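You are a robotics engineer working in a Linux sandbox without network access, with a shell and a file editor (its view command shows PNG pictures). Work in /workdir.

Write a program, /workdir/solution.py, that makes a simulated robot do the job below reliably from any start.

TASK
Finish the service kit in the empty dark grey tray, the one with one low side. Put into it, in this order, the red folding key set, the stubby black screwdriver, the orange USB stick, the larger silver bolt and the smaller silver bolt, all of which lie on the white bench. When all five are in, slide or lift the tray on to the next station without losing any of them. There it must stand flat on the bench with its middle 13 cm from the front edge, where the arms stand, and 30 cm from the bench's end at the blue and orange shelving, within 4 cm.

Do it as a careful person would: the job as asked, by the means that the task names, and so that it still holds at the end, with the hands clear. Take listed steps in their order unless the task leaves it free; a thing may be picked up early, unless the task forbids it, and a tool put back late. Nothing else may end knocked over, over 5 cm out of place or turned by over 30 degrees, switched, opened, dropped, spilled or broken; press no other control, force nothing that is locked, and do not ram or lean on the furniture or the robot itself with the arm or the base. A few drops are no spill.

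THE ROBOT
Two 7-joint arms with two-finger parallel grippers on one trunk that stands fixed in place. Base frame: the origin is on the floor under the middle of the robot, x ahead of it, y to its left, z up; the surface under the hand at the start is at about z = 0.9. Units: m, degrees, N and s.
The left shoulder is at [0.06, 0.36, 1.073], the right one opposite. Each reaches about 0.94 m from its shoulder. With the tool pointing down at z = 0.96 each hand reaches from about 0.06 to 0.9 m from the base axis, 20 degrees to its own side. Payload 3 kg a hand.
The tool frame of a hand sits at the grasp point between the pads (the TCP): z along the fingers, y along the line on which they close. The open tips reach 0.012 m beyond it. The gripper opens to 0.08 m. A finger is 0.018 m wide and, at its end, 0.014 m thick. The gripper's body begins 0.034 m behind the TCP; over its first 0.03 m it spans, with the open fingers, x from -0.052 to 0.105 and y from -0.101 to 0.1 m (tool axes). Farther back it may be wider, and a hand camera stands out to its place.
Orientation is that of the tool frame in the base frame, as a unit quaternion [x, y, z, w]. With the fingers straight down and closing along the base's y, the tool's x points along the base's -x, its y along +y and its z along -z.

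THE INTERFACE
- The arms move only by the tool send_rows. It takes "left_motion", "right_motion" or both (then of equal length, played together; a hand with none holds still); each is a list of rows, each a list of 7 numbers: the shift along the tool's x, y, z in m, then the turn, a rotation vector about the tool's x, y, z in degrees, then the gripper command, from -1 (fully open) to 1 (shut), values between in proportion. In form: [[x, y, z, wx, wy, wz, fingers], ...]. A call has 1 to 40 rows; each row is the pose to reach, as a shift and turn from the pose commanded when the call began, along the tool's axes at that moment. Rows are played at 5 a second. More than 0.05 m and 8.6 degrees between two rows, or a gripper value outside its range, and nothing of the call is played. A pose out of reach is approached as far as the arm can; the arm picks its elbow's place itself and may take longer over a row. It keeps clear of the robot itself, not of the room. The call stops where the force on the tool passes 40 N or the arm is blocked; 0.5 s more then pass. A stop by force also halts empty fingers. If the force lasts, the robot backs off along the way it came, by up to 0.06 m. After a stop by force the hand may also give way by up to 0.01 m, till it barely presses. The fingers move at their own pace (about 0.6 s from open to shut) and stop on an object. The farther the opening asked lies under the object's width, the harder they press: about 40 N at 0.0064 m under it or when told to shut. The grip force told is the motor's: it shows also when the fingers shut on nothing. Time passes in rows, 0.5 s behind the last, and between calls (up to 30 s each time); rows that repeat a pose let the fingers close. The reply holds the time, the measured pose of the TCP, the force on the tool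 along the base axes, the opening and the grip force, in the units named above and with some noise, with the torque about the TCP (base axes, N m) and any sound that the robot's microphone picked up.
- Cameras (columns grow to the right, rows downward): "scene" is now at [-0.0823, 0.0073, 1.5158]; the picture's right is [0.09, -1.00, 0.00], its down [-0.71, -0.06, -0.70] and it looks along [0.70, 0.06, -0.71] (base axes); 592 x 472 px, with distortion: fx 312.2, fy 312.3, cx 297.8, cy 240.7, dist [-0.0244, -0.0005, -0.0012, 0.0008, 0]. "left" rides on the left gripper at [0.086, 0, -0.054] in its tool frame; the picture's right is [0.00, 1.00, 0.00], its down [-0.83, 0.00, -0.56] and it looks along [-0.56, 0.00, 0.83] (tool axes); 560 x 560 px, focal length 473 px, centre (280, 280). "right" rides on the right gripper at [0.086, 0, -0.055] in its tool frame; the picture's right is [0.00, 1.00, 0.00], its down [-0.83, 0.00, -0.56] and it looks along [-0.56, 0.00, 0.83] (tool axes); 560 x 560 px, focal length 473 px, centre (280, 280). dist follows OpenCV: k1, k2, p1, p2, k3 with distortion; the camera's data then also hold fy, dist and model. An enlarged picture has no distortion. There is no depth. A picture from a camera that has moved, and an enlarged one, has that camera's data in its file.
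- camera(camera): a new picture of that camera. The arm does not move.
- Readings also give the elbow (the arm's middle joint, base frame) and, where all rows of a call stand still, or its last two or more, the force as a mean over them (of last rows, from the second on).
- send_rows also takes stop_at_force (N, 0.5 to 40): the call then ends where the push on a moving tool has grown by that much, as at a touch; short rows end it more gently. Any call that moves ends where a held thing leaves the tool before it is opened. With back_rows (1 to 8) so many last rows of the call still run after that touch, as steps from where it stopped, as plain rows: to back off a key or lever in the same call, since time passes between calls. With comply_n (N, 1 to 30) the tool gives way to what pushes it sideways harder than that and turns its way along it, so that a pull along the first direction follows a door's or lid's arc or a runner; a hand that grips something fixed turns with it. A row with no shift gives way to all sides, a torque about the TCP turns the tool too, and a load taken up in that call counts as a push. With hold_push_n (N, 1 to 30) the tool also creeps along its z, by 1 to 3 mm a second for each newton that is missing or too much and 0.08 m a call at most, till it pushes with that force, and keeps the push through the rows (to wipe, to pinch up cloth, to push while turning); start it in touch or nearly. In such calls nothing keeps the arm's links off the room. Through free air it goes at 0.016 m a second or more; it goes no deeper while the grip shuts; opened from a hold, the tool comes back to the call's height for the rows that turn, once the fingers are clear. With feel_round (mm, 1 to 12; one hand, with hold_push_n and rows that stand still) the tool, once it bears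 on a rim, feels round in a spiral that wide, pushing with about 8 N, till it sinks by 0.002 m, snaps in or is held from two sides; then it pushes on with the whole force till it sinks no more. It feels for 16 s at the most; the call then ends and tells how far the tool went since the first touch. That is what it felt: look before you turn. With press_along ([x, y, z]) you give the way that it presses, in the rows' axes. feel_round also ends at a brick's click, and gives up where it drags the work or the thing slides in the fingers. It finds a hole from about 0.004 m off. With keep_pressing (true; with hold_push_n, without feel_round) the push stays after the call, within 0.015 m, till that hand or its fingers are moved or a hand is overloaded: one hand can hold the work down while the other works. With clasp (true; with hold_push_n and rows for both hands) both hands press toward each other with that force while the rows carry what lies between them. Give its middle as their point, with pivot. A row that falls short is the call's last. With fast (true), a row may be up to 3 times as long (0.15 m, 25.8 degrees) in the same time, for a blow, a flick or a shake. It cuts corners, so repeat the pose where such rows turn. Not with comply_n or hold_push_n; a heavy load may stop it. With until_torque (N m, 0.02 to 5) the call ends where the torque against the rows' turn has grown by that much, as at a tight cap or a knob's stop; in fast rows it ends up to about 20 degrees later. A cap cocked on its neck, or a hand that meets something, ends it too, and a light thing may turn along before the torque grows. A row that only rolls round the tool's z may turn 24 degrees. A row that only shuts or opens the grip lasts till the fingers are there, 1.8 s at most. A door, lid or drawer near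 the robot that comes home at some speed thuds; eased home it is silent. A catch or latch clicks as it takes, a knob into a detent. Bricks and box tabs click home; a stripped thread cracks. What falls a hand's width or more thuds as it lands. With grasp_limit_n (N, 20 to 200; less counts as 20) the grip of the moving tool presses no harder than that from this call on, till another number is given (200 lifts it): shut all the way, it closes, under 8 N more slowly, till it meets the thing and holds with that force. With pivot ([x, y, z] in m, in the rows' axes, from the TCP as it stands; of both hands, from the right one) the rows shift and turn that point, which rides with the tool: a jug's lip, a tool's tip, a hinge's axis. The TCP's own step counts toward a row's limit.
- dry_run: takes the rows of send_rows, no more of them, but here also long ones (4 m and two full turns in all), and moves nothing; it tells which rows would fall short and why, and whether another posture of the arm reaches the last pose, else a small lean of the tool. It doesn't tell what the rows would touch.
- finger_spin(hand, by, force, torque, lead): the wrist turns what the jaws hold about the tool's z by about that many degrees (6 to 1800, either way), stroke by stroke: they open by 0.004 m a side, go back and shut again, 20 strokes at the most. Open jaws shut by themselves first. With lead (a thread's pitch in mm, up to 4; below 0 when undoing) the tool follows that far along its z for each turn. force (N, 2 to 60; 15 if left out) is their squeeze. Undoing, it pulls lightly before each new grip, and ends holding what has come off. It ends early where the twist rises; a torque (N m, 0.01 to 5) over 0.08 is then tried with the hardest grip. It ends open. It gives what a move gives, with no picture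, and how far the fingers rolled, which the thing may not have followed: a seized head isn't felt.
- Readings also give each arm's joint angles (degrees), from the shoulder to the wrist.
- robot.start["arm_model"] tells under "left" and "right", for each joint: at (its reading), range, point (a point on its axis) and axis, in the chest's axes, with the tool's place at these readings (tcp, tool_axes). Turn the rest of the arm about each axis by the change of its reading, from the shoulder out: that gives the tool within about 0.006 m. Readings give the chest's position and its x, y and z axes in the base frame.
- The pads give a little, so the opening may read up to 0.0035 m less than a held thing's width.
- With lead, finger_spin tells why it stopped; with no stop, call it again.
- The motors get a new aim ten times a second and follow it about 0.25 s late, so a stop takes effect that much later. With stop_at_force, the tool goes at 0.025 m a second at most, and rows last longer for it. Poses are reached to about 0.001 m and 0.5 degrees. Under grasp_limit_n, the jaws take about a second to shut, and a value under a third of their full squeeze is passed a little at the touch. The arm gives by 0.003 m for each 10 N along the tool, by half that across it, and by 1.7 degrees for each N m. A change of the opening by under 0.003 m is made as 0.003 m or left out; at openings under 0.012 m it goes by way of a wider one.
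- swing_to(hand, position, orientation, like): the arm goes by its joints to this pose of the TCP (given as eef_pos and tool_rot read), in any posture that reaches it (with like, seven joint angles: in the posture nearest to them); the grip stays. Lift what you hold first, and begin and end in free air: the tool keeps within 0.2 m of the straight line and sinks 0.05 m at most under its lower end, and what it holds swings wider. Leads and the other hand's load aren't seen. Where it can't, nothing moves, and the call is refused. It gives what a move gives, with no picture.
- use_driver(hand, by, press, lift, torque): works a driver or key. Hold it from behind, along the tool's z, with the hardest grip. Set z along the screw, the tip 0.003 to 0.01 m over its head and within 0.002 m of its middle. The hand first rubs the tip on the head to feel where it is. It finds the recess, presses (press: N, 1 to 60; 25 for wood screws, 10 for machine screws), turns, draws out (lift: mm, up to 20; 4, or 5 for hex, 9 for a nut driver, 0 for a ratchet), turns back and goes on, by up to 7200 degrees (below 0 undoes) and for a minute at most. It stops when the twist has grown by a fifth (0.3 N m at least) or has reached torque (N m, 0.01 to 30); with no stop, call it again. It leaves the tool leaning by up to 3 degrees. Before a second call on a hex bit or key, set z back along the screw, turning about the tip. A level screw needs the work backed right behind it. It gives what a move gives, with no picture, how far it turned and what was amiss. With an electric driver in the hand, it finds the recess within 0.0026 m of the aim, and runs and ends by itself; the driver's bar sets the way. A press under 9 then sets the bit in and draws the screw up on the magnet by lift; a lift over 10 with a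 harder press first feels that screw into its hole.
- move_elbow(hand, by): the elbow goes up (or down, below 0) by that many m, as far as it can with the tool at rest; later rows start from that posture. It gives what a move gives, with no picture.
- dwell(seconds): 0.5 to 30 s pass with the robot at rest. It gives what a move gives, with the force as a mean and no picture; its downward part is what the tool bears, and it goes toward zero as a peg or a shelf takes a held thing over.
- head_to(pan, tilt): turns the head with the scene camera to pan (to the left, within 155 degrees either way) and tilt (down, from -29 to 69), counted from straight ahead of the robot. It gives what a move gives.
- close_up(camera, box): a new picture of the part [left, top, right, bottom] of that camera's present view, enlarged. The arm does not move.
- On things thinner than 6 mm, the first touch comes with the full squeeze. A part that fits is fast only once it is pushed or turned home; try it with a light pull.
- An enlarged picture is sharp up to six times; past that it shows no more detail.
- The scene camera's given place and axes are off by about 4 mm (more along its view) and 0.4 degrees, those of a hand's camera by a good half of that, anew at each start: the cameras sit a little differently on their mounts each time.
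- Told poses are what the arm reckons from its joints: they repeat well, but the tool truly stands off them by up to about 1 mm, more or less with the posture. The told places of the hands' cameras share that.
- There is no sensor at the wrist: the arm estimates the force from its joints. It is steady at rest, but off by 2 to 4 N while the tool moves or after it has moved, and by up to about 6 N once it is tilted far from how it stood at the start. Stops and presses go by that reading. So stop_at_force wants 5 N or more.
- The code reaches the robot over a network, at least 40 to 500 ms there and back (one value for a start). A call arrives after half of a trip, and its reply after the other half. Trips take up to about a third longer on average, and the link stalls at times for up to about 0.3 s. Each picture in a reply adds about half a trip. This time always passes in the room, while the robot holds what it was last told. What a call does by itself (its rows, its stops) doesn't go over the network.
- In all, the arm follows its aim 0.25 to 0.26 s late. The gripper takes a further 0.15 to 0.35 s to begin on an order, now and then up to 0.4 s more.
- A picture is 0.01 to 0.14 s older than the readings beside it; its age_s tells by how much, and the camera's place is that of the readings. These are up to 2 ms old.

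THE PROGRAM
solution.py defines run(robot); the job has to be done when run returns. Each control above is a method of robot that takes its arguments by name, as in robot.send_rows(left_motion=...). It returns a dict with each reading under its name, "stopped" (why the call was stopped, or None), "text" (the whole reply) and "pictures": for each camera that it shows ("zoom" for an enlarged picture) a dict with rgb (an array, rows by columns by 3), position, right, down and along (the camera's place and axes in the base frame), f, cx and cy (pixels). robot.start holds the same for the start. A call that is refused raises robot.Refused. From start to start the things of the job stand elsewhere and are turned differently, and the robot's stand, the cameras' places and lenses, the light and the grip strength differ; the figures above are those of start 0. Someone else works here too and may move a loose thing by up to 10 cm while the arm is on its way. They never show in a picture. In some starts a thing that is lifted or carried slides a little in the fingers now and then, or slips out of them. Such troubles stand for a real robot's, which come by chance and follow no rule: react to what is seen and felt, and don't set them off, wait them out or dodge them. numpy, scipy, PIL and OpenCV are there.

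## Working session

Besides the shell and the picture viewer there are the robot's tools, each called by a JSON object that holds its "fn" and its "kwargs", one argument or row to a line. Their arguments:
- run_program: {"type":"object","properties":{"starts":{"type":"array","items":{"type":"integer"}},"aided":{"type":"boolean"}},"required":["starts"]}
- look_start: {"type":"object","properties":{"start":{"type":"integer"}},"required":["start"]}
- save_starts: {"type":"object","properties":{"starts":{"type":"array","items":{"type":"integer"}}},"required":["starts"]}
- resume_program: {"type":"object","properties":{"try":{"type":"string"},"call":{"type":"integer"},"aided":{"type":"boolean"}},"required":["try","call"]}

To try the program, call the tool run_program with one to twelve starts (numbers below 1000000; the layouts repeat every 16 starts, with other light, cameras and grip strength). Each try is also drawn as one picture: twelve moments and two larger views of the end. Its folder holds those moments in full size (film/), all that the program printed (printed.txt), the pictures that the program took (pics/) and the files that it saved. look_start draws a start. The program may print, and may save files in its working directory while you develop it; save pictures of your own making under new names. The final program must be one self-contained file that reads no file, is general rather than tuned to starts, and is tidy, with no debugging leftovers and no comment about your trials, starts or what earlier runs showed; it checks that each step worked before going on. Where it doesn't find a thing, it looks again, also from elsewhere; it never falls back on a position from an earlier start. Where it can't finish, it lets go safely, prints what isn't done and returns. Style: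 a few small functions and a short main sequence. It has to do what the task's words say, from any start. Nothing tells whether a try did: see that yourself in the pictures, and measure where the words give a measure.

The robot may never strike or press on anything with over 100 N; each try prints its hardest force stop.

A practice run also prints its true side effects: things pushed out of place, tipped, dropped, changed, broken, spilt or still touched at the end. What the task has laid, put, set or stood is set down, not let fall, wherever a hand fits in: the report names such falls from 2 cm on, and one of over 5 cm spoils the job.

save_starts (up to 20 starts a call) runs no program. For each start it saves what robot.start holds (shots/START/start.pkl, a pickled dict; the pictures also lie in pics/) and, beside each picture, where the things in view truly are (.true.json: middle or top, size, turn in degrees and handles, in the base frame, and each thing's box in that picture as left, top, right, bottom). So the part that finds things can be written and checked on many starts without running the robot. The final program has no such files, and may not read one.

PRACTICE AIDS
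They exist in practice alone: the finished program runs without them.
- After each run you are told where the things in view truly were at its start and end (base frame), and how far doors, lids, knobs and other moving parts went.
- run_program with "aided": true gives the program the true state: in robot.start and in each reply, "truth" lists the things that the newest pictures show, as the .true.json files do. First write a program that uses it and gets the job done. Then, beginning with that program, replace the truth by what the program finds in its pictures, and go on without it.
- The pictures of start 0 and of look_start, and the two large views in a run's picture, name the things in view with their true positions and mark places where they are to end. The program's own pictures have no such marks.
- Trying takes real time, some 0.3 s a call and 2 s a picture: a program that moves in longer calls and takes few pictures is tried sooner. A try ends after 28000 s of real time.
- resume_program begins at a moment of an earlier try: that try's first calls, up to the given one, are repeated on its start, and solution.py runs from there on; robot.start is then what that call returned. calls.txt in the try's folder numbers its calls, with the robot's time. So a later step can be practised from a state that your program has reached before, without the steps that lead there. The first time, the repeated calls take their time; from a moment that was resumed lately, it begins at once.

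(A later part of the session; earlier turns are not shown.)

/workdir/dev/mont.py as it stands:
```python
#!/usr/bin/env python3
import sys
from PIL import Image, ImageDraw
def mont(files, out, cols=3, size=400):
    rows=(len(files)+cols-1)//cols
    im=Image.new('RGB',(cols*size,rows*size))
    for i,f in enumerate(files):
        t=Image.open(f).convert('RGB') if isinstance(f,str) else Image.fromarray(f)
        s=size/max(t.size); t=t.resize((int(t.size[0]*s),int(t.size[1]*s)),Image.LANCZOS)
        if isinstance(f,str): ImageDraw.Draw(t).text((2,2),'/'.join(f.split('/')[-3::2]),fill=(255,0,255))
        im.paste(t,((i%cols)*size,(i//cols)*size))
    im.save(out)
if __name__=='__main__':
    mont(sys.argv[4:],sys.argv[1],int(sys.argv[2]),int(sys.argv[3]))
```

{"fn": "run_program", "kwargs": {
  "starts": [601,603,604,605,606,607]
}}

```text
start 601: the program ran to its end; ended at 283 s after 123 calls; force stops 0; side effects: none; picture: runs/016_start601/film.png
truly, at the start (base frame, m): folding key set middle [0.547, -0.016, 0.908], turned 66.0 degrees; catch tray middle [0.54, 0.205, 0.916], turned -43.0 degrees; stubby screwdriver middle [0.515, -0.377, 0.916], turned 105.0 degrees; usb stick middle [0.776, 0.115, 0.904], turned -70.0 degrees; large bolt middle [0.647, -0.076, 0.907], turned -144.0 degrees; small bolt middle [0.658, 0.225, 0.905], turned -68.0 degrees; bench front strip top [0.555, -0.22, 0.9], turned -90.0 degrees; fibreboard offcut middle [0.753, 0.213, 0.903], turned -125.0 degrees; marker pen middle [0.75, 0.49, 0.909], turned -78.0 degrees; hex key middle [0.82, 0.38, 0.902], turned -110.0 degrees; thin folding key middle [0.557, -0.011, 0.912], turned to -0.0 degrees (shut 0.0, open 180.0); middle folding key middle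 [0.552, -0.008, 0.912], turned to -0.0 degrees (shut 0.0, open 180.0); thick folding key middle [0.545, -0.005, 0.912], turned to -0.0 degrees (shut 0.0, open 180.0); green cube middle [0.8, -0.072, 0.915], turned -100.0 degrees; red cube middle [0.8, -0.025, 0.915], turned -89.0 degrees; fibreboard offcut middle [0.873, 0.161, 0.903], turned -70.0 degrees
truly, at the end (base frame, m): folding key set middle [0.516, 0.364, 0.91], turned -133.0 degrees; catch tray middle [0.55, 0.327, 0.916], turned -43.0 degrees; stubby screwdriver middle [0.583, 0.298, 0.919], turned -134.0 degrees; usb stick middle [0.548, 0.331, 0.907], turned -133.0 degrees; large bolt middle [0.528, 0.303, 0.909], turned -135.0 degrees; small bolt middle [0.57, 0.357, 0.907], turned 50.0 degrees; bench front strip top [0.555, -0.22, 0.9], turned -90.0 degrees; thick folding key middle [0.515, 0.354, 0.915], turned to -0.0 degrees (shut 0.0, open 180.0); middle folding key middle [0.509, 0.359, 0.915], turned to -0.0 degrees (shut 0.0, open 180.0); thin folding key middle [0.505, 0.363, 0.915], turned to -0.0 degrees (shut 0.0, open 180.0); marker pen middle [0.75, 0.49, 0.909], turned -78.0 degrees; hex key middle [0.82, 0.38, 0.902], turned -110.0 degrees; fibreboard offcut middle [0.753, 0.213, 0.903], turned -125.0 degrees; fibreboard offcut middle [0.873, 0.161, 0.903], turned -70.0 degrees; yellow cube middle [0.8, 0.022, 0.915], turned -102.0 degrees
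truly, parts that move: thin folding key turns from 0 (shut) to 180 (open) degrees: -0 at the start, -0 to -0 on the way, -0 at the end; middle folding key turns from 0 (shut) to 180 (open) degrees: -0 at the start, -0 to -0 on the way, -0 at the end; thick folding key turns from 0 (shut) to 180 (open) degrees: -0 at the start, -0 to -0 on the way, -0 at the end
The tray is at the station. All five things are in it.

start 603: the program ran to its end; ended at 213 s after 108 calls; force stops 0; side effects: none; picture: runs/016_start603/film.png
truly, at the start (base frame, m): folding key set middle [0.681, -0.032, 0.908], turned 151.0 degrees; catch tray middle [0.541, 0.194, 0.916], turned -81.0 degrees; stubby screwdriver middle [0.605, -0.28, 0.916], turned -126.0 degrees; usb stick middle [0.776, 0.165, 0.904], turned -70.0 degrees; large bolt middle [0.501, -0.091, 0.907], turned -46.0 degrees; small bolt middle [0.624, 0.43, 0.905], turned 38.0 degrees; bench front strip top [0.555, -0.17, 0.9], turned -90.0 degrees; thick folding key middle [0.671, -0.034, 0.912], turned to -0.0 degrees (shut 0.0, open 180.0); middle folding key middle [0.675, -0.027, 0.912], turned to -0.0 degrees (shut 0.0, open 180.0); thin folding key middle [0.677, -0.022, 0.912], turned to -0.0 degrees (shut 0.0, open 180.0); green cube middle [0.8, -0.022, 0.915], turned -100.0 degrees; red cube middle [0.8, 0.025, 0.915], turned -89.0 degrees; fibreboard offcut middle [0.753, 0.264, 0.903], turned -125.0 degrees; yellow cube middle [0.8, 0.072, 0.915], turned -102.0 degrees; hex key middle [0.82, 0.43, 0.902], turned -110.0 degrees; green cube middle [0.858, -0.022, 0.915], turned -85.0 degrees
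truly, at the end (base frame, m): folding key set middle [0.547, 0.432, 0.91], turned -171.0 degrees; catch tray middle [0.552, 0.38, 0.916], turned -81.0 degrees; stubby screwdriver middle [0.56, 0.336, 0.919], turned -171.0 degrees; usb stick middle [0.549, 0.383, 0.907], turned -170.0 degrees; large bolt middle [0.584, 0.39, 0.909], turned 10.0 degrees; small bolt middle [0.518, 0.379, 0.907], turned 8.0 degrees; bench front strip top [0.555, -0.17, 0.9], turned -90.0 degrees; thick folding key middle [0.54, 0.424, 0.915], turned to -0.0 degrees (shut 0.0, open 180.0); middle folding key middle [0.539, 0.432, 0.915], turned to -0.0 degrees (shut 0.0, open 180.0); thin folding key middle [0.538, 0.438, 0.915], turned to -0.0 degrees (shut 0.0, open 180.0); fibreboard offcut middle [0.753, 0.264, 0.903], turned -125.0 degrees; marker pen middle [0.75, 0.54, 0.909], turned -78.0 degrees; hex key middle [0.82, 0.43, 0.902], turned -110.0 degrees; fibreboard offcut middle [0.873, 0.212, 0.903], turned -70.0 degrees; yellow cube middle [0.8, 0.072, 0.915], turned -102.0 degrees; blue cube middle [0.858, 0.072, 0.915], turned -87.0 degrees
truly, parts that move: thick folding key turns from 0 (shut) to 180 (open) degrees: -0 at the start, -0 to -0 on the way, -0 at the end; middle folding key turns from 0 (shut) to 180 (open) degrees: -0 at the start, -0 to -0 on the way, -0 at the end; thin folding key turns from 0 (shut) to 180 (open) degrees: -0 at the start, -0 to -0 on the way, -0 at the end
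The tray is at the station. All five things are in it.

start 604: the program ran to its end; ended at 216 s after 109 calls; force stops 0; side effects: none; picture: runs/016_start604/film.png
truly, at the start (base frame, m): folding key set middle [0.639, -0.206, 0.908], turned 4.0 degrees; catch tray middle [0.506, 0.078, 0.916], turned 4.0 degrees; stubby screwdriver middle [0.51, -0.323, 0.916], turned 11.0 degrees; usb stick middle [0.776, 0.115, 0.904], turned -70.0 degrees; large bolt middle [0.472, -0.161, 0.907], turned -55.0 degrees; small bolt middle [0.458, 0.18, 0.905], turned 58.0 degrees; bench front strip top [0.555, -0.22, 0.9], turned -90.0 degrees; thick folding key middle [0.647, -0.199, 0.912], turned to -0.0 degrees (shut 0.0, open 180.0); middle folding key middle [0.648, -0.207, 0.912], turned to -0.0 degrees (shut 0.0, open 180.0); thin folding key middle [0.648, -0.213, 0.912], turned to -0.0 degrees (shut 0.0, open 180.0); fibreboard offcut middle [0.753, 0.213, 0.903], turned -125.0 degrees; hex key middle [0.82, 0.38, 0.902], turned -110.0 degrees; marker pen middle [0.75, 0.49, 0.909], turned -78.0 degrees; fibreboard offcut middle [0.873, 0.161, 0.903], turned -70.0 degrees; yellow cube middle [0.8, 0.022, 0.915], turned -102.0 degrees; green cube middle [0.8, -0.072, 0.915], turned -100.0 degrees
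truly, at the end (base frame, m): folding key set middle [0.499, 0.32, 0.91], turned 94.0 degrees; catch tray middle [0.55, 0.328, 0.916], turned 4.0 degrees; stubby screwdriver middle [0.595, 0.332, 0.919], turned 93.0 degrees; usb stick middle [0.545, 0.329, 0.907], turned -87.0 degrees; large bolt middle [0.548, 0.294, 0.909], turned -85.0 degrees; small bolt middle [0.542, 0.363, 0.907], turned 93.0 degrees; bench front strip top [0.555, -0.22, 0.9], turned -90.0 degrees; thin folding key middle [0.506, 0.329, 0.915], turned to -0.0 degrees (shut 0.0, open 180.0); middle folding key middle [0.5, 0.329, 0.915], turned to -0.0 degrees (shut 0.0, open 180.0); thick folding key middle [0.492, 0.328, 0.915], turned to -0.0 degrees (shut 0.0, open 180.0); fibreboard offcut middle [0.753, 0.213, 0.903], turned -125.0 degrees; hex key middle [0.82, 0.38, 0.902], turned -110.0 degrees; marker pen middle [0.75, 0.49, 0.909], turned -78.0 degrees; fibreboard offcut middle [0.873, 0.161, 0.903], turned -70.0 degrees; yellow cube middle [0.8, 0.022, 0.915], turned -102.0 degrees; blue cube middle [0.858, 0.022, 0.915], turned -87.0 degrees
truly, parts that move: thick folding key turns from 0 (shut) to 180 (open) degrees: -0 at the start, -0 to -0 on the way, -0 at the end; middle folding key turns from 0 (shut) to 180 (open) degrees: -0 at the start, -0 to -0 on the way, -0 at the end; thin folding key turns from 0 (shut) to 180 (open) degrees: -0 at the start, -0 to -0 on the way, -0 at the end
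The tray is at the station. All five things are in it.

start 605: the program ran to its end; ended at 234 s after 107 calls; force stops 0; side effects: none; picture: runs/016_start605/film.png
truly, at the start (base frame, m): folding key set middle [0.519, -0.12, 0.908], turned 44.0 degrees; catch tray middle [0.501, 0.076, 0.916], turned 38.0 degrees; stubby screwdriver middle [0.471, -0.238, 0.916], turned -104.0 degrees; usb stick middle [0.776, 0.115, 0.904], turned -70.0 degrees; large bolt middle [0.67, -0.07, 0.907], turned -87.0 degrees; small bolt middle [0.569, 0.4, 0.905], turned 124.0 degrees; bench front strip top [0.555, -0.22, 0.9], turned -90.0 degrees; thick folding key middle [0.521, -0.11, 0.912], turned to -0.0 degrees (shut 0.0, open 180.0); middle folding key middle [0.526, -0.115, 0.912], turned to -0.0 degrees (shut 0.0, open 180.0); thin folding key middle [0.53, -0.119, 0.912], turned to -0.0 degrees (shut 0.0, open 180.0); fibreboard offcut middle [0.753, 0.213, 0.903], turned -125.0 degrees; green cube middle [0.8, -0.072, 0.915], turned -100.0 degrees; red cube middle [0.8, -0.025, 0.915], turned -89.0 degrees; yellow cube middle [0.8, 0.022, 0.915], turned -102.0 degrees
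truly, at the end (base frame, m): folding key set middle [0.512, 0.297, 0.91], turned 127.0 degrees; catch tray middle [0.551, 0.33, 0.916], turned 38.0 degrees; stubby screwdriver middle [0.587, 0.357, 0.919], turned -52.0 degrees; usb stick middle [0.547, 0.327, 0.907], turned -52.0 degrees; large bolt middle [0.568, 0.301, 0.909], turned -53.0 degrees; small bolt middle [0.526, 0.354, 0.907], turned 128.0 degrees; bench front strip top [0.555, -0.22, 0.9], turned -90.0 degrees; thin folding key middle [0.513, 0.308, 0.915], turned to -0.0 degrees (shut 0.0, open 180.0); middle folding key middle [0.508, 0.304, 0.915], turned to -0.0 degrees (shut 0.0, open 180.0); thick folding key middle [0.502, 0.3, 0.915], turned to -0.0 degrees (shut 0.0, open 180.0); fibreboard offcut middle [0.753, 0.213, 0.903], turned -125.0 degrees; marker pen middle [0.75, 0.49, 0.909], turned -78.0 degrees; fibreboard offcut middle [0.873, 0.161, 0.903], turned -70.0 degrees; yellow cube middle [0.8, 0.022, 0.915], turned -102.0 degrees; red cube middle [0.8, -0.025, 0.915], turned -89.0 degrees; blue cube middle [0.858, 0.022, 0.915], turned -87.0 degrees
truly, parts that move: thick folding key turns from 0 (shut) to 180 (open) degrees: -0 at the start, -0 to -0 on the way, -0 at the end; middle folding key turns from 0 (shut) to 180 (open) degrees: -0 at the start, -0 to -0 on the way, -0 at the end; thin folding key turns from 0 (shut) to 180 (open) degrees: -0 at the start, -0 to -0 on the way, -0 at the end; top pedestal drawer slides from 0 (shut) to 455 (open) mm: 0 at the start, 0 to 0 on the way, 0 at the end
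The tray is at the station. All five things are in it.

start 606: the program ran to its end; ended at 245 s after 125 calls; force stops 0; side effects: none; picture: runs/016_start606/film.png
truly, at the start (base frame, m): folding key set middle [0.707, 0.092, 0.908], turned 67.0 degrees; catch tray middle [0.576, 0.169, 0.916], turned 87.0 degrees; stubby screwdriver middle [0.649, -0.052, 0.916], turned -146.0 degrees; usb stick middle [0.826, 0.115, 0.904], turned -70.0 degrees; large bolt middle [0.685, -0.333, 0.907], turned -6.0 degrees; small bolt middle [0.59, 0.029, 0.905], turned 96.0 degrees; bench front strip top [0.605, -0.22, 0.9], turned -90.0 degrees; thick folding key middle [0.704, 0.102, 0.912], turned to -0.0 degrees (shut 0.0, open 180.0); middle folding key middle [0.711, 0.099, 0.912], turned to -0.0 degrees (shut 0.0, open 180.0); thin folding key middle [0.717, 0.097, 0.912], turned to -0.0 degrees (shut 0.0, open 180.0); green cube middle [0.85, -0.072, 0.915], turned -100.0 degrees; fibreboard offcut middle [0.803, 0.213, 0.903], turned -125.0 degrees; red cube middle [0.85, -0.025, 0.915], turned -89.0 degrees; yellow cube middle [0.85, 0.022, 0.915], turned -102.0 degrees
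truly, at the end (base frame, m): folding key set middle [0.595, 0.28, 0.91], turned -2.0 degrees; catch tray middle [0.601, 0.331, 0.916], turned 87.0 degrees; stubby screwdriver middle [0.599, 0.365, 0.919], turned 177.0 degrees; usb stick middle [0.579, 0.329, 0.907], turned -1.0 degrees; large bolt middle [0.568, 0.329, 0.915], turned 3.0 degrees; small bolt middle [0.625, 0.325, 0.907], turned 70.0 degrees; bench front strip top [0.605, -0.22, 0.9], turned -90.0 degrees; thick folding key middle [0.604, 0.286, 0.915], turned to -0.0 degrees (shut 0.0, open 180.0); middle folding key middle [0.604, 0.278, 0.915], turned to -0.0 degrees (shut 0.0, open 180.0); thin folding key middle [0.604, 0.272, 0.915], turned to -0.0 degrees (shut 0.0, open 180.0); fibreboard offcut middle [0.803, 0.213, 0.903], turned -125.0 degrees; hex key middle [0.87, 0.38, 0.902], turned -110.0 degrees; marker pen middle [0.8, 0.49, 0.909], turned -78.0 degrees; fibreboard offcut middle [0.923, 0.161, 0.903], turned -70.0 degrees; yellow cube middle [0.85, 0.022, 0.915], turned -102.0 degrees; blue cube middle [0.908, 0.022, 0.915], turned -87.0 degrees
truly, parts that move: thick folding key turns from 0 (shut) to 180 (open) degrees: -0 at the start, -0 to -0 on the way, -0 at the end; middle folding key turns from 0 (shut) to 180 (open) degrees: -0 at the start, -0 to -0 on the way, -0 at the end; thin folding key turns from 0 (shut) to 180 (open) degrees: -0 at the start, -0 to -0 on the way, -0 at the end
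The tray is at the station. All five things are in it.

start 607: the program ran to its end; ended at 227 s after 109 calls; force stops 0; side effects: none; picture: runs/016_start607/film.png
truly, at the start (base frame, m): folding key set middle [0.455, -0.267, 0.908], turned 0.0 degrees; catch tray middle [0.56, 0.056, 0.916], turned 46.0 degrees; stubby screwdriver middle [0.557, -0.176, 0.916], turned -38.0 degrees; usb stick middle [0.776, 0.115, 0.904], turned -70.0 degrees; large bolt middle [0.464, -0.112, 0.907], turned -119.0 degrees; small bolt middle [0.524, 0.235, 0.905], turned 78.0 degrees; bench front strip top [0.555, -0.22, 0.9], turned -90.0 degrees; thick folding key middle [0.464, -0.261, 0.912], turned to -0.0 degrees (shut 0.0, open 180.0); middle folding key middle [0.464, -0.269, 0.912], turned to -0.0 degrees (shut 0.0, open 180.0); thin folding key middle [0.464, -0.275, 0.912], turned to -0.0 degrees (shut 0.0, open 180.0); green cube middle [0.8, -0.072, 0.915], turned -100.0 degrees; red cube middle [0.8, -0.025, 0.915], turned -89.0 degrees; fibreboard offcut middle [0.753, 0.213, 0.903], turned -125.0 degrees; yellow cube middle [0.8, 0.022, 0.915], turned -102.0 degrees; green cube middle [0.858, -0.072, 0.915], turned -85.0 degrees; yellow cube middle [0.858, -0.025, 0.915], turned -98.0 degrees
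truly, at the end (base frame, m): folding key set middle [0.519, 0.29, 0.91], turned 136.0 degrees; catch tray middle [0.552, 0.33, 0.916], turned 46.0 degrees; stubby screwdriver middle [0.583, 0.363, 0.919], turned -43.0 degrees; usb stick middle [0.55, 0.327, 0.907], turned -43.0 degrees; large bolt middle [0.573, 0.305, 0.909], turned -43.0 degrees; small bolt middle [0.523, 0.352, 0.907], turned 139.0 degrees; bench front strip top [0.555, -0.22, 0.9], turned -90.0 degrees; thin folding key middle [0.519, 0.301, 0.915], turned to -0.0 degrees (shut 0.0, open 180.0); middle folding key middle [0.514, 0.297, 0.915], turned to -0.0 degrees (shut 0.0, open 180.0); thick folding key middle [0.509, 0.292, 0.915], turned to -0.0 degrees (shut 0.0, open 180.0); fibreboard offcut middle [0.753, 0.213, 0.903], turned -125.0 degrees; hex key middle [0.82, 0.38, 0.902], turned -110.0 degrees; marker pen middle [0.75, 0.49, 0.909], turned -78.0 degrees; fibreboard offcut middle [0.873, 0.161, 0.903], turned -70.0 degrees; yellow cube middle [0.8, 0.022, 0.915], turned -102.0 degrees; blue cube middle [0.858, 0.022, 0.915], turned -87.0 degrees
truly, parts that move: thick folding key turns from 0 (shut) to 180 (open) degrees: -0 at the start, -0 to -0 on the way, -0 at the end; middle folding key turns from 0 (shut) to 180 (open) degrees: -0 at the start, -0 to -0 on the way, -0 at the end; thin folding key turns from 0 (shut) to 180 (open) degrees: -0 at the start, -0 to -0 on the way, -0 at the end
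The tray is at the station. All five things are in it.
```

```bash
cd /workdir; ls runs/016_start606/pics/*.png | xargs -n1 basename | tr '\n' ' '; python3 dev/mont.py /tmp/m.png 5 270 $(ls runs/016_start606/pics/*.png | tail -n +11)
```

```text
000_left.png 000_right.png 000_scene.png 004_left.png 006_left.png 008_left.png 012_right.png 015_right.png 017_right.png 020_left.png 022_left.png 038_left.png 047_left.png 051_right.png 066_right.png 070_left.png 085_left.png 089_right.png 091_right.png 106_right.png 108_right.png 122_right.png 125_right.png 138_right.png 142_left.png 153_left.png 
```

View /tmp/m.png

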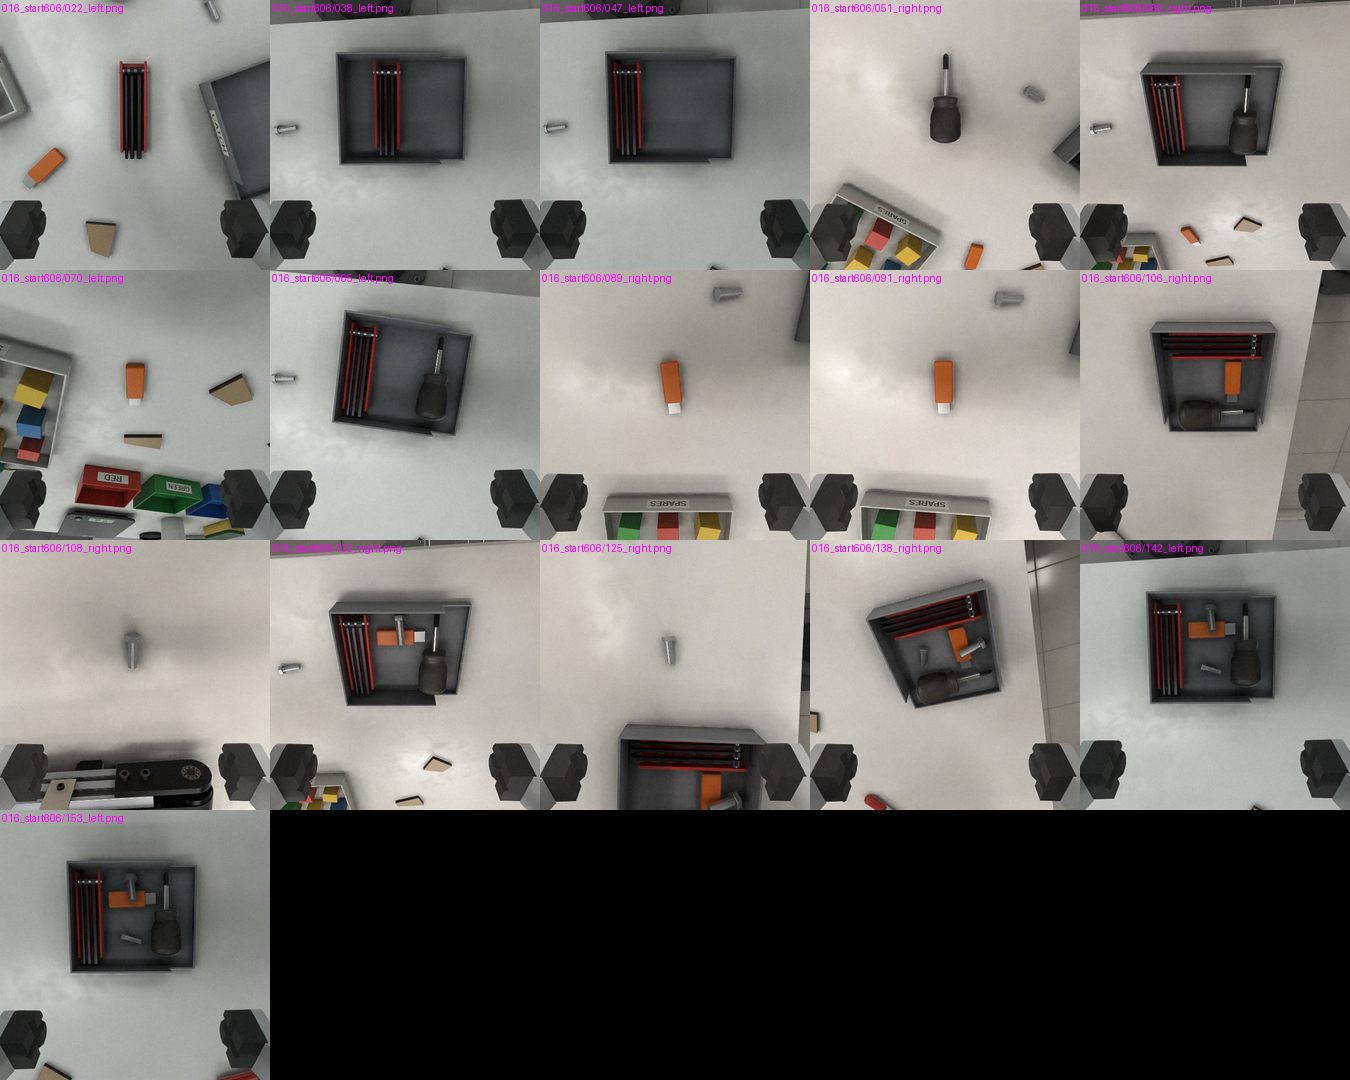

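{"fn": "run_program", "kwargs": {
  "starts": [1043,2053,3062,4074,5022,6036]
}}

```text
start 1043: the program ran to its end; ended at 234 s after 108 calls; force stops 0; side effects: none; picture: runs/017_start1043/film.png
truly, at the start (base frame, m): folding key set middle [0.57, -0.347, 0.908], turned -9.0 degrees; catch tray middle [0.507, -0.016, 0.916], turned -141.0 degrees; stubby screwdriver middle [0.539, -0.286, 0.916], turned 178.0 degrees; usb stick middle [0.726, 0.115, 0.904], turned -70.0 degrees; large bolt middle [0.479, -0.204, 0.907], turned -169.0 degrees; bench front strip top [0.505, -0.22, 0.9], turned -90.0 degrees; fibreboard offcut middle [0.703, 0.213, 0.903], turned -125.0 degrees; thick folding key middle [0.579, -0.342, 0.912], turned to -0.0 degrees (shut 0.0, open 180.0); middle folding key middle [0.578, -0.349, 0.912], turned to -0.0 degrees (shut 0.0, open 180.0); thin folding key middle [0.577, -0.355, 0.912], turned to -0.0 degrees (shut 0.0, open 180.0); fibreboard offcut middle [0.823, 0.161, 0.903], turned -70.0 degrees; hex key middle [0.77, 0.38, 0.902], turned -110.0 degrees; yellow cube middle [0.75, 0.022, 0.915], turned -102.0 degrees; green cube middle [0.75, -0.072, 0.915], turned -100.0 degrees; red cube middle [0.75, -0.025, 0.915], turned -89.0 degrees; blue cube middle [0.808, 0.022, 0.915], turned -87.0 degrees
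truly, at the end (base frame, m): folding key set middle [0.544, 0.359, 0.91], turned 129.0 degrees; catch tray middle [0.502, 0.329, 0.916], turned -141.0 degrees; stubby screwdriver middle [0.468, 0.301, 0.919], turned -50.0 degrees; usb stick middle [0.508, 0.33, 0.907], turned -51.0 degrees; large bolt middle [0.526, 0.307, 0.909], turned -51.0 degrees; small bolt middle [0.483, 0.362, 0.907], turned 128.0 degrees; bench front strip top [0.505, -0.22, 0.9], turned -90.0 degrees; thick folding key middle [0.534, 0.362, 0.915], turned to -0.0 degrees (shut 0.0, open 180.0); middle folding key middle [0.54, 0.367, 0.915], turned to -0.0 degrees (shut 0.0, open 180.0); thin folding key middle [0.544, 0.37, 0.915], turned to -0.0 degrees (shut 0.0, open 180.0); fibreboard offcut middle [0.703, 0.213, 0.903], turned -125.0 degrees; marker pen middle [0.7, 0.49, 0.909], turned -78.0 degrees; fibreboard offcut middle [0.823, 0.161, 0.903], turned -70.0 degrees; yellow cube middle [0.75, 0.022, 0.915], turned -102.0 degrees; red cube middle [0.75, -0.025, 0.915], turned -89.0 degrees; blue cube middle [0.808, 0.022, 0.915], turned -87.0 degrees
truly, parts that move: thick folding key turns from 0 (shut) to 180 (open) degrees: -0 at the start, -0 to -0 on the way, -0 at the end; middle folding key turns from 0 (shut) to 180 (open) degrees: -0 at the start, -0 to -0 on the way, -0 at the end; thin folding key turns from 0 (shut) to 180 (open) degrees: -0 at the start, -0 to -0 on the way, -0 at the end; top pedestal drawer slides from 0 (shut) to 455 (open) mm: 0 at the start, 0 to 0 on the way, 0 at the end
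The tray is at the station. All five things are in it.

start 2053: the program ran to its end; ended at 233 s after 106 calls; force stops 0; side effects: none; picture: runs/017_start2053/film.png
truly, at the start (base frame, m): folding key set middle [0.48, -0.34, 0.908], turned -125.0 degrees; catch tray middle [0.58, -0.077, 0.916], turned 88.0 degrees; stubby screwdriver middle [0.659, -0.335, 0.916], turned -156.0 degrees; usb stick middle [0.776, 0.065, 0.904], turned -70.0 degrees; large bolt middle [0.493, -0.181, 0.907], turned -31.0 degrees; small bolt middle [0.625, 0.065, 0.905], turned -163.0 degrees; bench front strip top [0.555, -0.27, 0.9], turned -90.0 degrees; thick folding key middle [0.48, -0.351, 0.912], turned to -0.0 degrees (shut 0.0, open 180.0); middle folding key middle [0.474, -0.346, 0.912], turned to -0.0 degrees (shut 0.0, open 180.0); thin folding key middle [0.469, -0.343, 0.912], turned to -0.0 degrees (shut 0.0, open 180.0); fibreboard offcut middle [0.753, 0.164, 0.903], turned -125.0 degrees; yellow cube middle [0.8, -0.028, 0.915], turned -102.0 degrees; red cube middle [0.8, -0.075, 0.915], turned -89.0 degrees; hex key middle [0.82, 0.33, 0.902], turned -110.0 degrees; fibreboard offcut middle [0.873, 0.112, 0.903], turned -70.0 degrees
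truly, at the end (base frame, m): folding key set middle [0.552, 0.229, 0.91], turned 177.0 degrees; catch tray middle [0.551, 0.28, 0.916], turned 87.0 degrees; stubby screwdriver middle [0.556, 0.317, 0.919], turned -167.0 degrees; usb stick middle [0.547, 0.274, 0.907], turned 177.0 degrees; large bolt middle [0.518, 0.276, 0.909], turned -2.0 degrees; small bolt middle [0.585, 0.273, 0.907], turned 179.0 degrees; bench front strip top [0.555, -0.27, 0.9], turned -90.0 degrees; thin folding key middle [0.544, 0.237, 0.915], turned to -0.0 degrees (shut 0.0, open 180.0); middle folding key middle [0.544, 0.231, 0.915], turned to -0.0 degrees (shut 0.0, open 180.0); thick folding key middle [0.544, 0.224, 0.915], turned to -0.0 degrees (shut 0.0, open 180.0); fibreboard offcut middle [0.753, 0.164, 0.903], turned -125.0 degrees; hex key middle [0.82, 0.33, 0.902], turned -110.0 degrees; marker pen middle [0.75, 0.44, 0.909], turned -78.0 degrees; fibreboard offcut middle [0.873, 0.112, 0.903], turned -70.0 degrees; yellow cube middle [0.8, -0.028, 0.915], turned -102.0 degrees; blue cube middle [0.858, -0.028, 0.915], turned -87.0 degrees
truly, parts that move: thick folding key turns from 0 (shut) to 180 (open) degrees: -0 at the start, -0 to -0 on the way, -0 at the end; middle folding key turns from 0 (shut) to 180 (open) degrees: -0 at the start, -0 to -0 on the way, -0 at the end; thin folding key turns from 0 (shut) to 180 (open) degrees: -0 at the start, -0 to -0 on the way, -0 at the end
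The tray is at the station. All five things are in it.

start 3062: the program ran to its end; ended at 215 s after 107 calls; force stops 0; side effects: none; picture: runs/017_start3062/film.png
truly, at the start (base frame, m): folding key set middle [0.406, -0.089, 0.908], turned -114.0 degrees; catch tray middle [0.524, 0.077, 0.916], turned 64.0 degrees; stubby screwdriver middle [0.553, -0.326, 0.916], turned -123.0 degrees; usb stick middle [0.726, 0.115, 0.904], turned -70.0 degrees; large bolt middle [0.445, -0.168, 0.907], turned -67.0 degrees; bench front strip top [0.505, -0.22, 0.9], turned -90.0 degrees; fibreboard offcut middle [0.703, 0.214, 0.903], turned -125.0 degrees; thick folding key middle [0.408, -0.1, 0.912], turned to -0.0 degrees (shut 0.0, open 180.0); middle folding key middle [0.401, -0.097, 0.912], turned to -0.0 degrees (shut 0.0, open 180.0); thin folding key middle [0.396, -0.094, 0.912], turned to -0.0 degrees (shut 0.0, open 180.0); hex key middle [0.77, 0.38, 0.902], turned -110.0 degrees; marker pen middle [0.7, 0.49, 0.909], turned -78.0 degrees; fibreboard offcut middle [0.823, 0.162, 0.903], turned -70.0 degrees; yellow cube middle [0.75, 0.022, 0.915], turned -102.0 degrees; green cube middle [0.75, -0.072, 0.915], turned -100.0 degrees; red cube middle [0.75, -0.025, 0.915], turned -89.0 degrees
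truly, at the end (base frame, m): folding key set middle [0.481, 0.282, 0.91], turned 154.0 degrees; catch tray middle [0.499, 0.329, 0.916], turned 64.0 degrees; stubby screwdriver middle [0.519, 0.369, 0.919], turned 154.0 degrees; usb stick middle [0.494, 0.329, 0.907], turned 154.0 degrees; large bolt middle [0.526, 0.309, 0.909], turned -25.0 degrees; small bolt middle [0.467, 0.341, 0.907], turned -26.0 degrees; bench front strip top [0.505, -0.22, 0.9], turned -90.0 degrees; thin folding key middle [0.477, 0.292, 0.915], turned to -0.0 degrees (shut 0.0, open 180.0); middle folding key middle [0.474, 0.287, 0.915], turned to -0.0 degrees (shut 0.0, open 180.0); thick folding key middle [0.471, 0.28, 0.915], turned to -0.0 degrees (shut 0.0, open 180.0); fibreboard offcut middle [0.703, 0.214, 0.903], turned -125.0 degrees; hex key middle [0.77, 0.38, 0.902], turned -110.0 degrees; marker pen middle [0.7, 0.49, 0.909], turned -78.0 degrees; fibreboard offcut middle [0.823, 0.162, 0.903], turned -70.0 degrees; yellow cube middle [0.75, 0.022, 0.915], turned -102.0 degrees; blue cube middle [0.808, 0.022, 0.915], turned -87.0 degrees
truly, parts that move: thick folding key turns from 0 (shut) to 180 (open) degrees: -0 at the start, -0 to -0 on the way, -0 at the end; middle folding key turns from 0 (shut) to 180 (open) degrees: -0 at the start, -0 to -0 on the way, -0 at the end; thin folding key turns from 0 (shut) to 180 (open) degrees: -0 at the start, -0 to -0 on the way, -0 at the end
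The tray is at the station. All five things are in it.

start 4074: the program ran to its end; ended at 241 s after 109 calls; force stops 0; side effects: none; picture: runs/017_start4074/film.png
truly, at the start (base frame, m): folding key set middle [0.536, -0.198, 0.908], turned -60.0 degrees; catch tray middle [0.452, 0.081, 0.916], turned 4.0 degrees; stubby screwdriver middle [0.539, -0.448, 0.916], turned 118.0 degrees; usb stick middle [0.726, 0.115, 0.904], turned -70.0 degrees; large bolt middle [0.602, -0.274, 0.907], turned 129.0 degrees; small bolt middle [0.469, 0.193, 0.905], turned 179.0 degrees; bench front strip top [0.505, -0.22, 0.9], turned -90.0 degrees; thin folding key middle [0.533, -0.209, 0.912], turned to -0.0 degrees (shut 0.0, open 180.0); middle folding key middle [0.539, -0.206, 0.912], turned to -0.0 degrees (shut 0.0, open 180.0); thick folding key middle [0.545, -0.203, 0.912], turned to -0.0 degrees (shut 0.0, open 180.0); fibreboard offcut middle [0.703, 0.213, 0.903], turned -125.0 degrees; hex key middle [0.77, 0.38, 0.902], turned -110.0 degrees; marker pen middle [0.7, 0.49, 0.909], turned -78.0 degrees; fibreboard offcut middle [0.823, 0.161, 0.903], turned -70.0 degrees; green cube middle [0.75, -0.072, 0.915], turned -100.0 degrees; yellow cube middle [0.75, 0.022, 0.915], turned -102.0 degrees
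truly, at the end (base frame, m): folding key set middle [0.451, 0.331, 0.91], turned -86.0 degrees; catch tray middle [0.503, 0.331, 0.916], turned 3.0 degrees; stubby screwdriver middle [0.549, 0.334, 0.919], turned -86.0 degrees; usb stick middle [0.499, 0.328, 0.907], turned -87.0 degrees; large bolt middle [0.496, 0.362, 0.909], turned -87.0 degrees; small bolt middle [0.503, 0.296, 0.907], turned 93.0 degrees; bench front strip top [0.505, -0.22, 0.9], turned -90.0 degrees; thick folding key middle [0.458, 0.323, 0.915], turned to -0.0 degrees (shut 0.0, open 180.0); middle folding key middle [0.45, 0.322, 0.915], turned to -0.0 degrees (shut 0.0, open 180.0); thin folding key middle [0.444, 0.322, 0.915], turned to -0.0 degrees (shut 0.0, open 180.0); fibreboard offcut middle [0.703, 0.213, 0.903], turned -125.0 degrees; hex key middle [0.77, 0.38, 0.902], turned -110.0 degrees; marker pen middle [0.7, 0.49, 0.909], turned -78.0 degrees; fibreboard offcut middle [0.823, 0.161, 0.903], turned -70.0 degrees; yellow cube middle [0.75, 0.022, 0.915], turned -102.0 degrees; red cube middle [0.75, -0.025, 0.915], turned -89.0 degrees
truly, parts that move: thin folding key turns from 0 (shut) to 180 (open) degrees: -0 at the start, -0 to -0 on the way, -0 at the end; middle folding key turns from 0 (shut) to 180 (open) degrees: -0 at the start, -0 to -0 on the way, -0 at the end; thick folding key turns from 0 (shut) to 180 (open) degrees: -0 at the start, -0 to -0 on the way, -0 at the end
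The tray is at the station. All five things are in it.

start 5022: the program ran to its end; ended at 248 s after 127 calls; force stops 0; side effects: none; picture: runs/017_start5022/film.png
truly, at the start (base frame, m): folding key set middle [0.707, 0.092, 0.908], turned 67.0 degrees; catch tray middle [0.576, 0.169, 0.916], turned 87.0 degrees; stubby screwdriver middle [0.649, -0.052, 0.916], turned -146.0 degrees; usb stick middle [0.826, 0.115, 0.904], turned -70.0 degrees; large bolt middle [0.685, -0.333, 0.907], turned -6.0 degrees; small bolt middle [0.59, 0.029, 0.905], turned 96.0 degrees; bench front strip top [0.605, -0.22, 0.9], turned -90.0 degrees; thick folding key middle [0.704, 0.102, 0.912], turned to -0.0 degrees (shut 0.0, open 180.0); middle folding key middle [0.711, 0.099, 0.912], turned to -0.0 degrees (shut 0.0, open 180.0); thin folding key middle [0.717, 0.097, 0.912], turned to -0.0 degrees (shut 0.0, open 180.0); marker pen middle [0.8, 0.49, 0.909], turned -78.0 degrees; green cube middle [0.85, -0.072, 0.915], turned -100.0 degrees; fibreboard offcut middle [0.803, 0.213, 0.903], turned -125.0 degrees; red cube middle [0.85, -0.025, 0.915], turned -89.0 degrees; hex key middle [0.87, 0.38, 0.902], turned -110.0 degrees; yellow cube middle [0.85, 0.022, 0.915], turned -102.0 degrees
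truly, at the end (base frame, m): folding key set middle [0.593, 0.279, 0.91], turned -3.0 degrees; catch tray middle [0.598, 0.33, 0.916], turned 87.0 degrees; stubby screwdriver middle [0.598, 0.364, 0.919], turned 177.0 degrees; usb stick middle [0.582, 0.321, 0.907], turned 0.0 degrees; large bolt middle [0.567, 0.327, 0.915], turned -1.0 degrees; small bolt middle [0.631, 0.316, 0.907], turned 178.0 degrees; bench front strip top [0.605, -0.22, 0.9], turned -90.0 degrees; thick folding key middle [0.602, 0.285, 0.915], turned to -0.0 degrees (shut 0.0, open 180.0); middle folding key middle [0.601, 0.277, 0.915], turned to -0.0 degrees (shut 0.0, open 180.0); thin folding key middle [0.601, 0.271, 0.915], turned to -0.0 degrees (shut 0.0, open 180.0); fibreboard offcut middle [0.803, 0.213, 0.903], turned -125.0 degrees; hex key middle [0.87, 0.38, 0.902], turned -110.0 degrees; marker pen middle [0.8, 0.49, 0.909], turned -78.0 degrees; fibreboard offcut middle [0.923, 0.161, 0.903], turned -70.0 degrees; yellow cube middle [0.85, 0.022, 0.915], turned -102.0 degrees; blue cube middle [0.908, 0.022, 0.915], turned -87.0 degrees
truly, parts that move: thick folding key turns from 0 (shut) to 180 (open) degrees: -0 at the start, -0 to -0 on the way, -0 at the end; middle folding key turns from 0 (shut) to 180 (open) degrees: -0 at the start, -0 to -0 on the way, -0 at the end; thin folding key turns from 0 (shut) to 180 (open) degrees: -0 at the start, -0 to -0 on the way, -0 at the end
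The tray is at the station. All five things are in it.

start 6036: the program ran to its end; ended at 366 s after 157 calls; force stops 0; side effects: none; picture: runs/017_start6036/film.png
truly, at the start (base frame, m): folding key set middle [0.552, -0.219, 0.908], turned 70.0 degrees; catch tray middle [0.597, 0.197, 0.916], turned 74.0 degrees; stubby screwdriver middle [0.575, -0.368, 0.916], turned -35.0 degrees; usb stick middle [0.826, 0.115, 0.904], turned -70.0 degrees; large bolt middle [0.702, -0.118, 0.907], turned -105.0 degrees; small bolt middle [0.644, 0.358, 0.905], turned 83.0 degrees; bench front strip top [0.605, -0.22, 0.9], turned -90.0 degrees; thin folding key middle [0.562, -0.214, 0.912], turned to -0.0 degrees (shut 0.0, open 180.0); middle folding key middle [0.556, -0.212, 0.912], turned to -0.0 degrees (shut 0.0, open 180.0); thick folding key middle [0.549, -0.209, 0.912], turned to -0.0 degrees (shut 0.0, open 180.0); green cube middle [0.85, -0.072, 0.915], turned -100.0 degrees; red cube middle [0.85, -0.025, 0.915], turned -89.0 degrees; fibreboard offcut middle [0.803, 0.213, 0.903], turned -125.0 degrees; green cube middle [0.908, -0.072, 0.915], turned -85.0 degrees; yellow cube middle [0.85, 0.022, 0.915], turned -102.0 degrees
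truly, at the end (base frame, m): folding key set middle [0.589, 0.282, 0.91], turned 164.0 degrees; catch tray middle [0.601, 0.331, 0.916], turned 74.0 degrees; stubby screwdriver middle [0.612, 0.374, 0.919], turned -15.0 degrees; usb stick middle [0.605, 0.327, 0.907], turned 164.0 degrees; large bolt middle [0.569, 0.334, 0.909], turned -14.0 degrees; small bolt middle [0.633, 0.318, 0.907], turned -19.0 degrees; bench front strip top [0.605, -0.22, 0.9], turned -90.0 degrees; thin folding key middle [0.583, 0.291, 0.915], turned to -0.0 degrees (shut 0.0, open 180.0); middle folding key middle [0.581, 0.285, 0.915], turned to -0.0 degrees (shut 0.0, open 180.0); thick folding key middle [0.579, 0.278, 0.915], turned to -0.0 degrees (shut 0.0, open 180.0); fibreboard offcut middle [0.803, 0.213, 0.903], turned -125.0 degrees; hex key middle [0.87, 0.38, 0.902], turned -110.0 degrees; marker pen middle [0.8, 0.49, 0.909], turned -78.0 degrees; fibreboard offcut middle [0.923, 0.161, 0.903], turned -70.0 degrees; yellow cube middle [0.85, 0.022, 0.915], turned -102.0 degrees; blue cube middle [0.908, 0.022, 0.915], turned -87.0 degrees
truly, parts that move: thin folding key turns from 0 (shut) to 180 (open) degrees: -0 at the start, -0 to -0 on the way, -0 at the end; middle folding key turns from 0 (shut) to 180 (open) degrees: -0 at the start, -0 to -0 on the way, -0 at the end; thick folding key turns from 0 (shut) to 180 (open) degrees: -0 at the start, -0 to -0 on the way, -0 at the end; top pedestal drawer slides from 0 (shut) to 455 (open) mm: 0 at the start, 0 to 0 on the way, 0 at the end
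The tray is at the station. All five things are in it.
```

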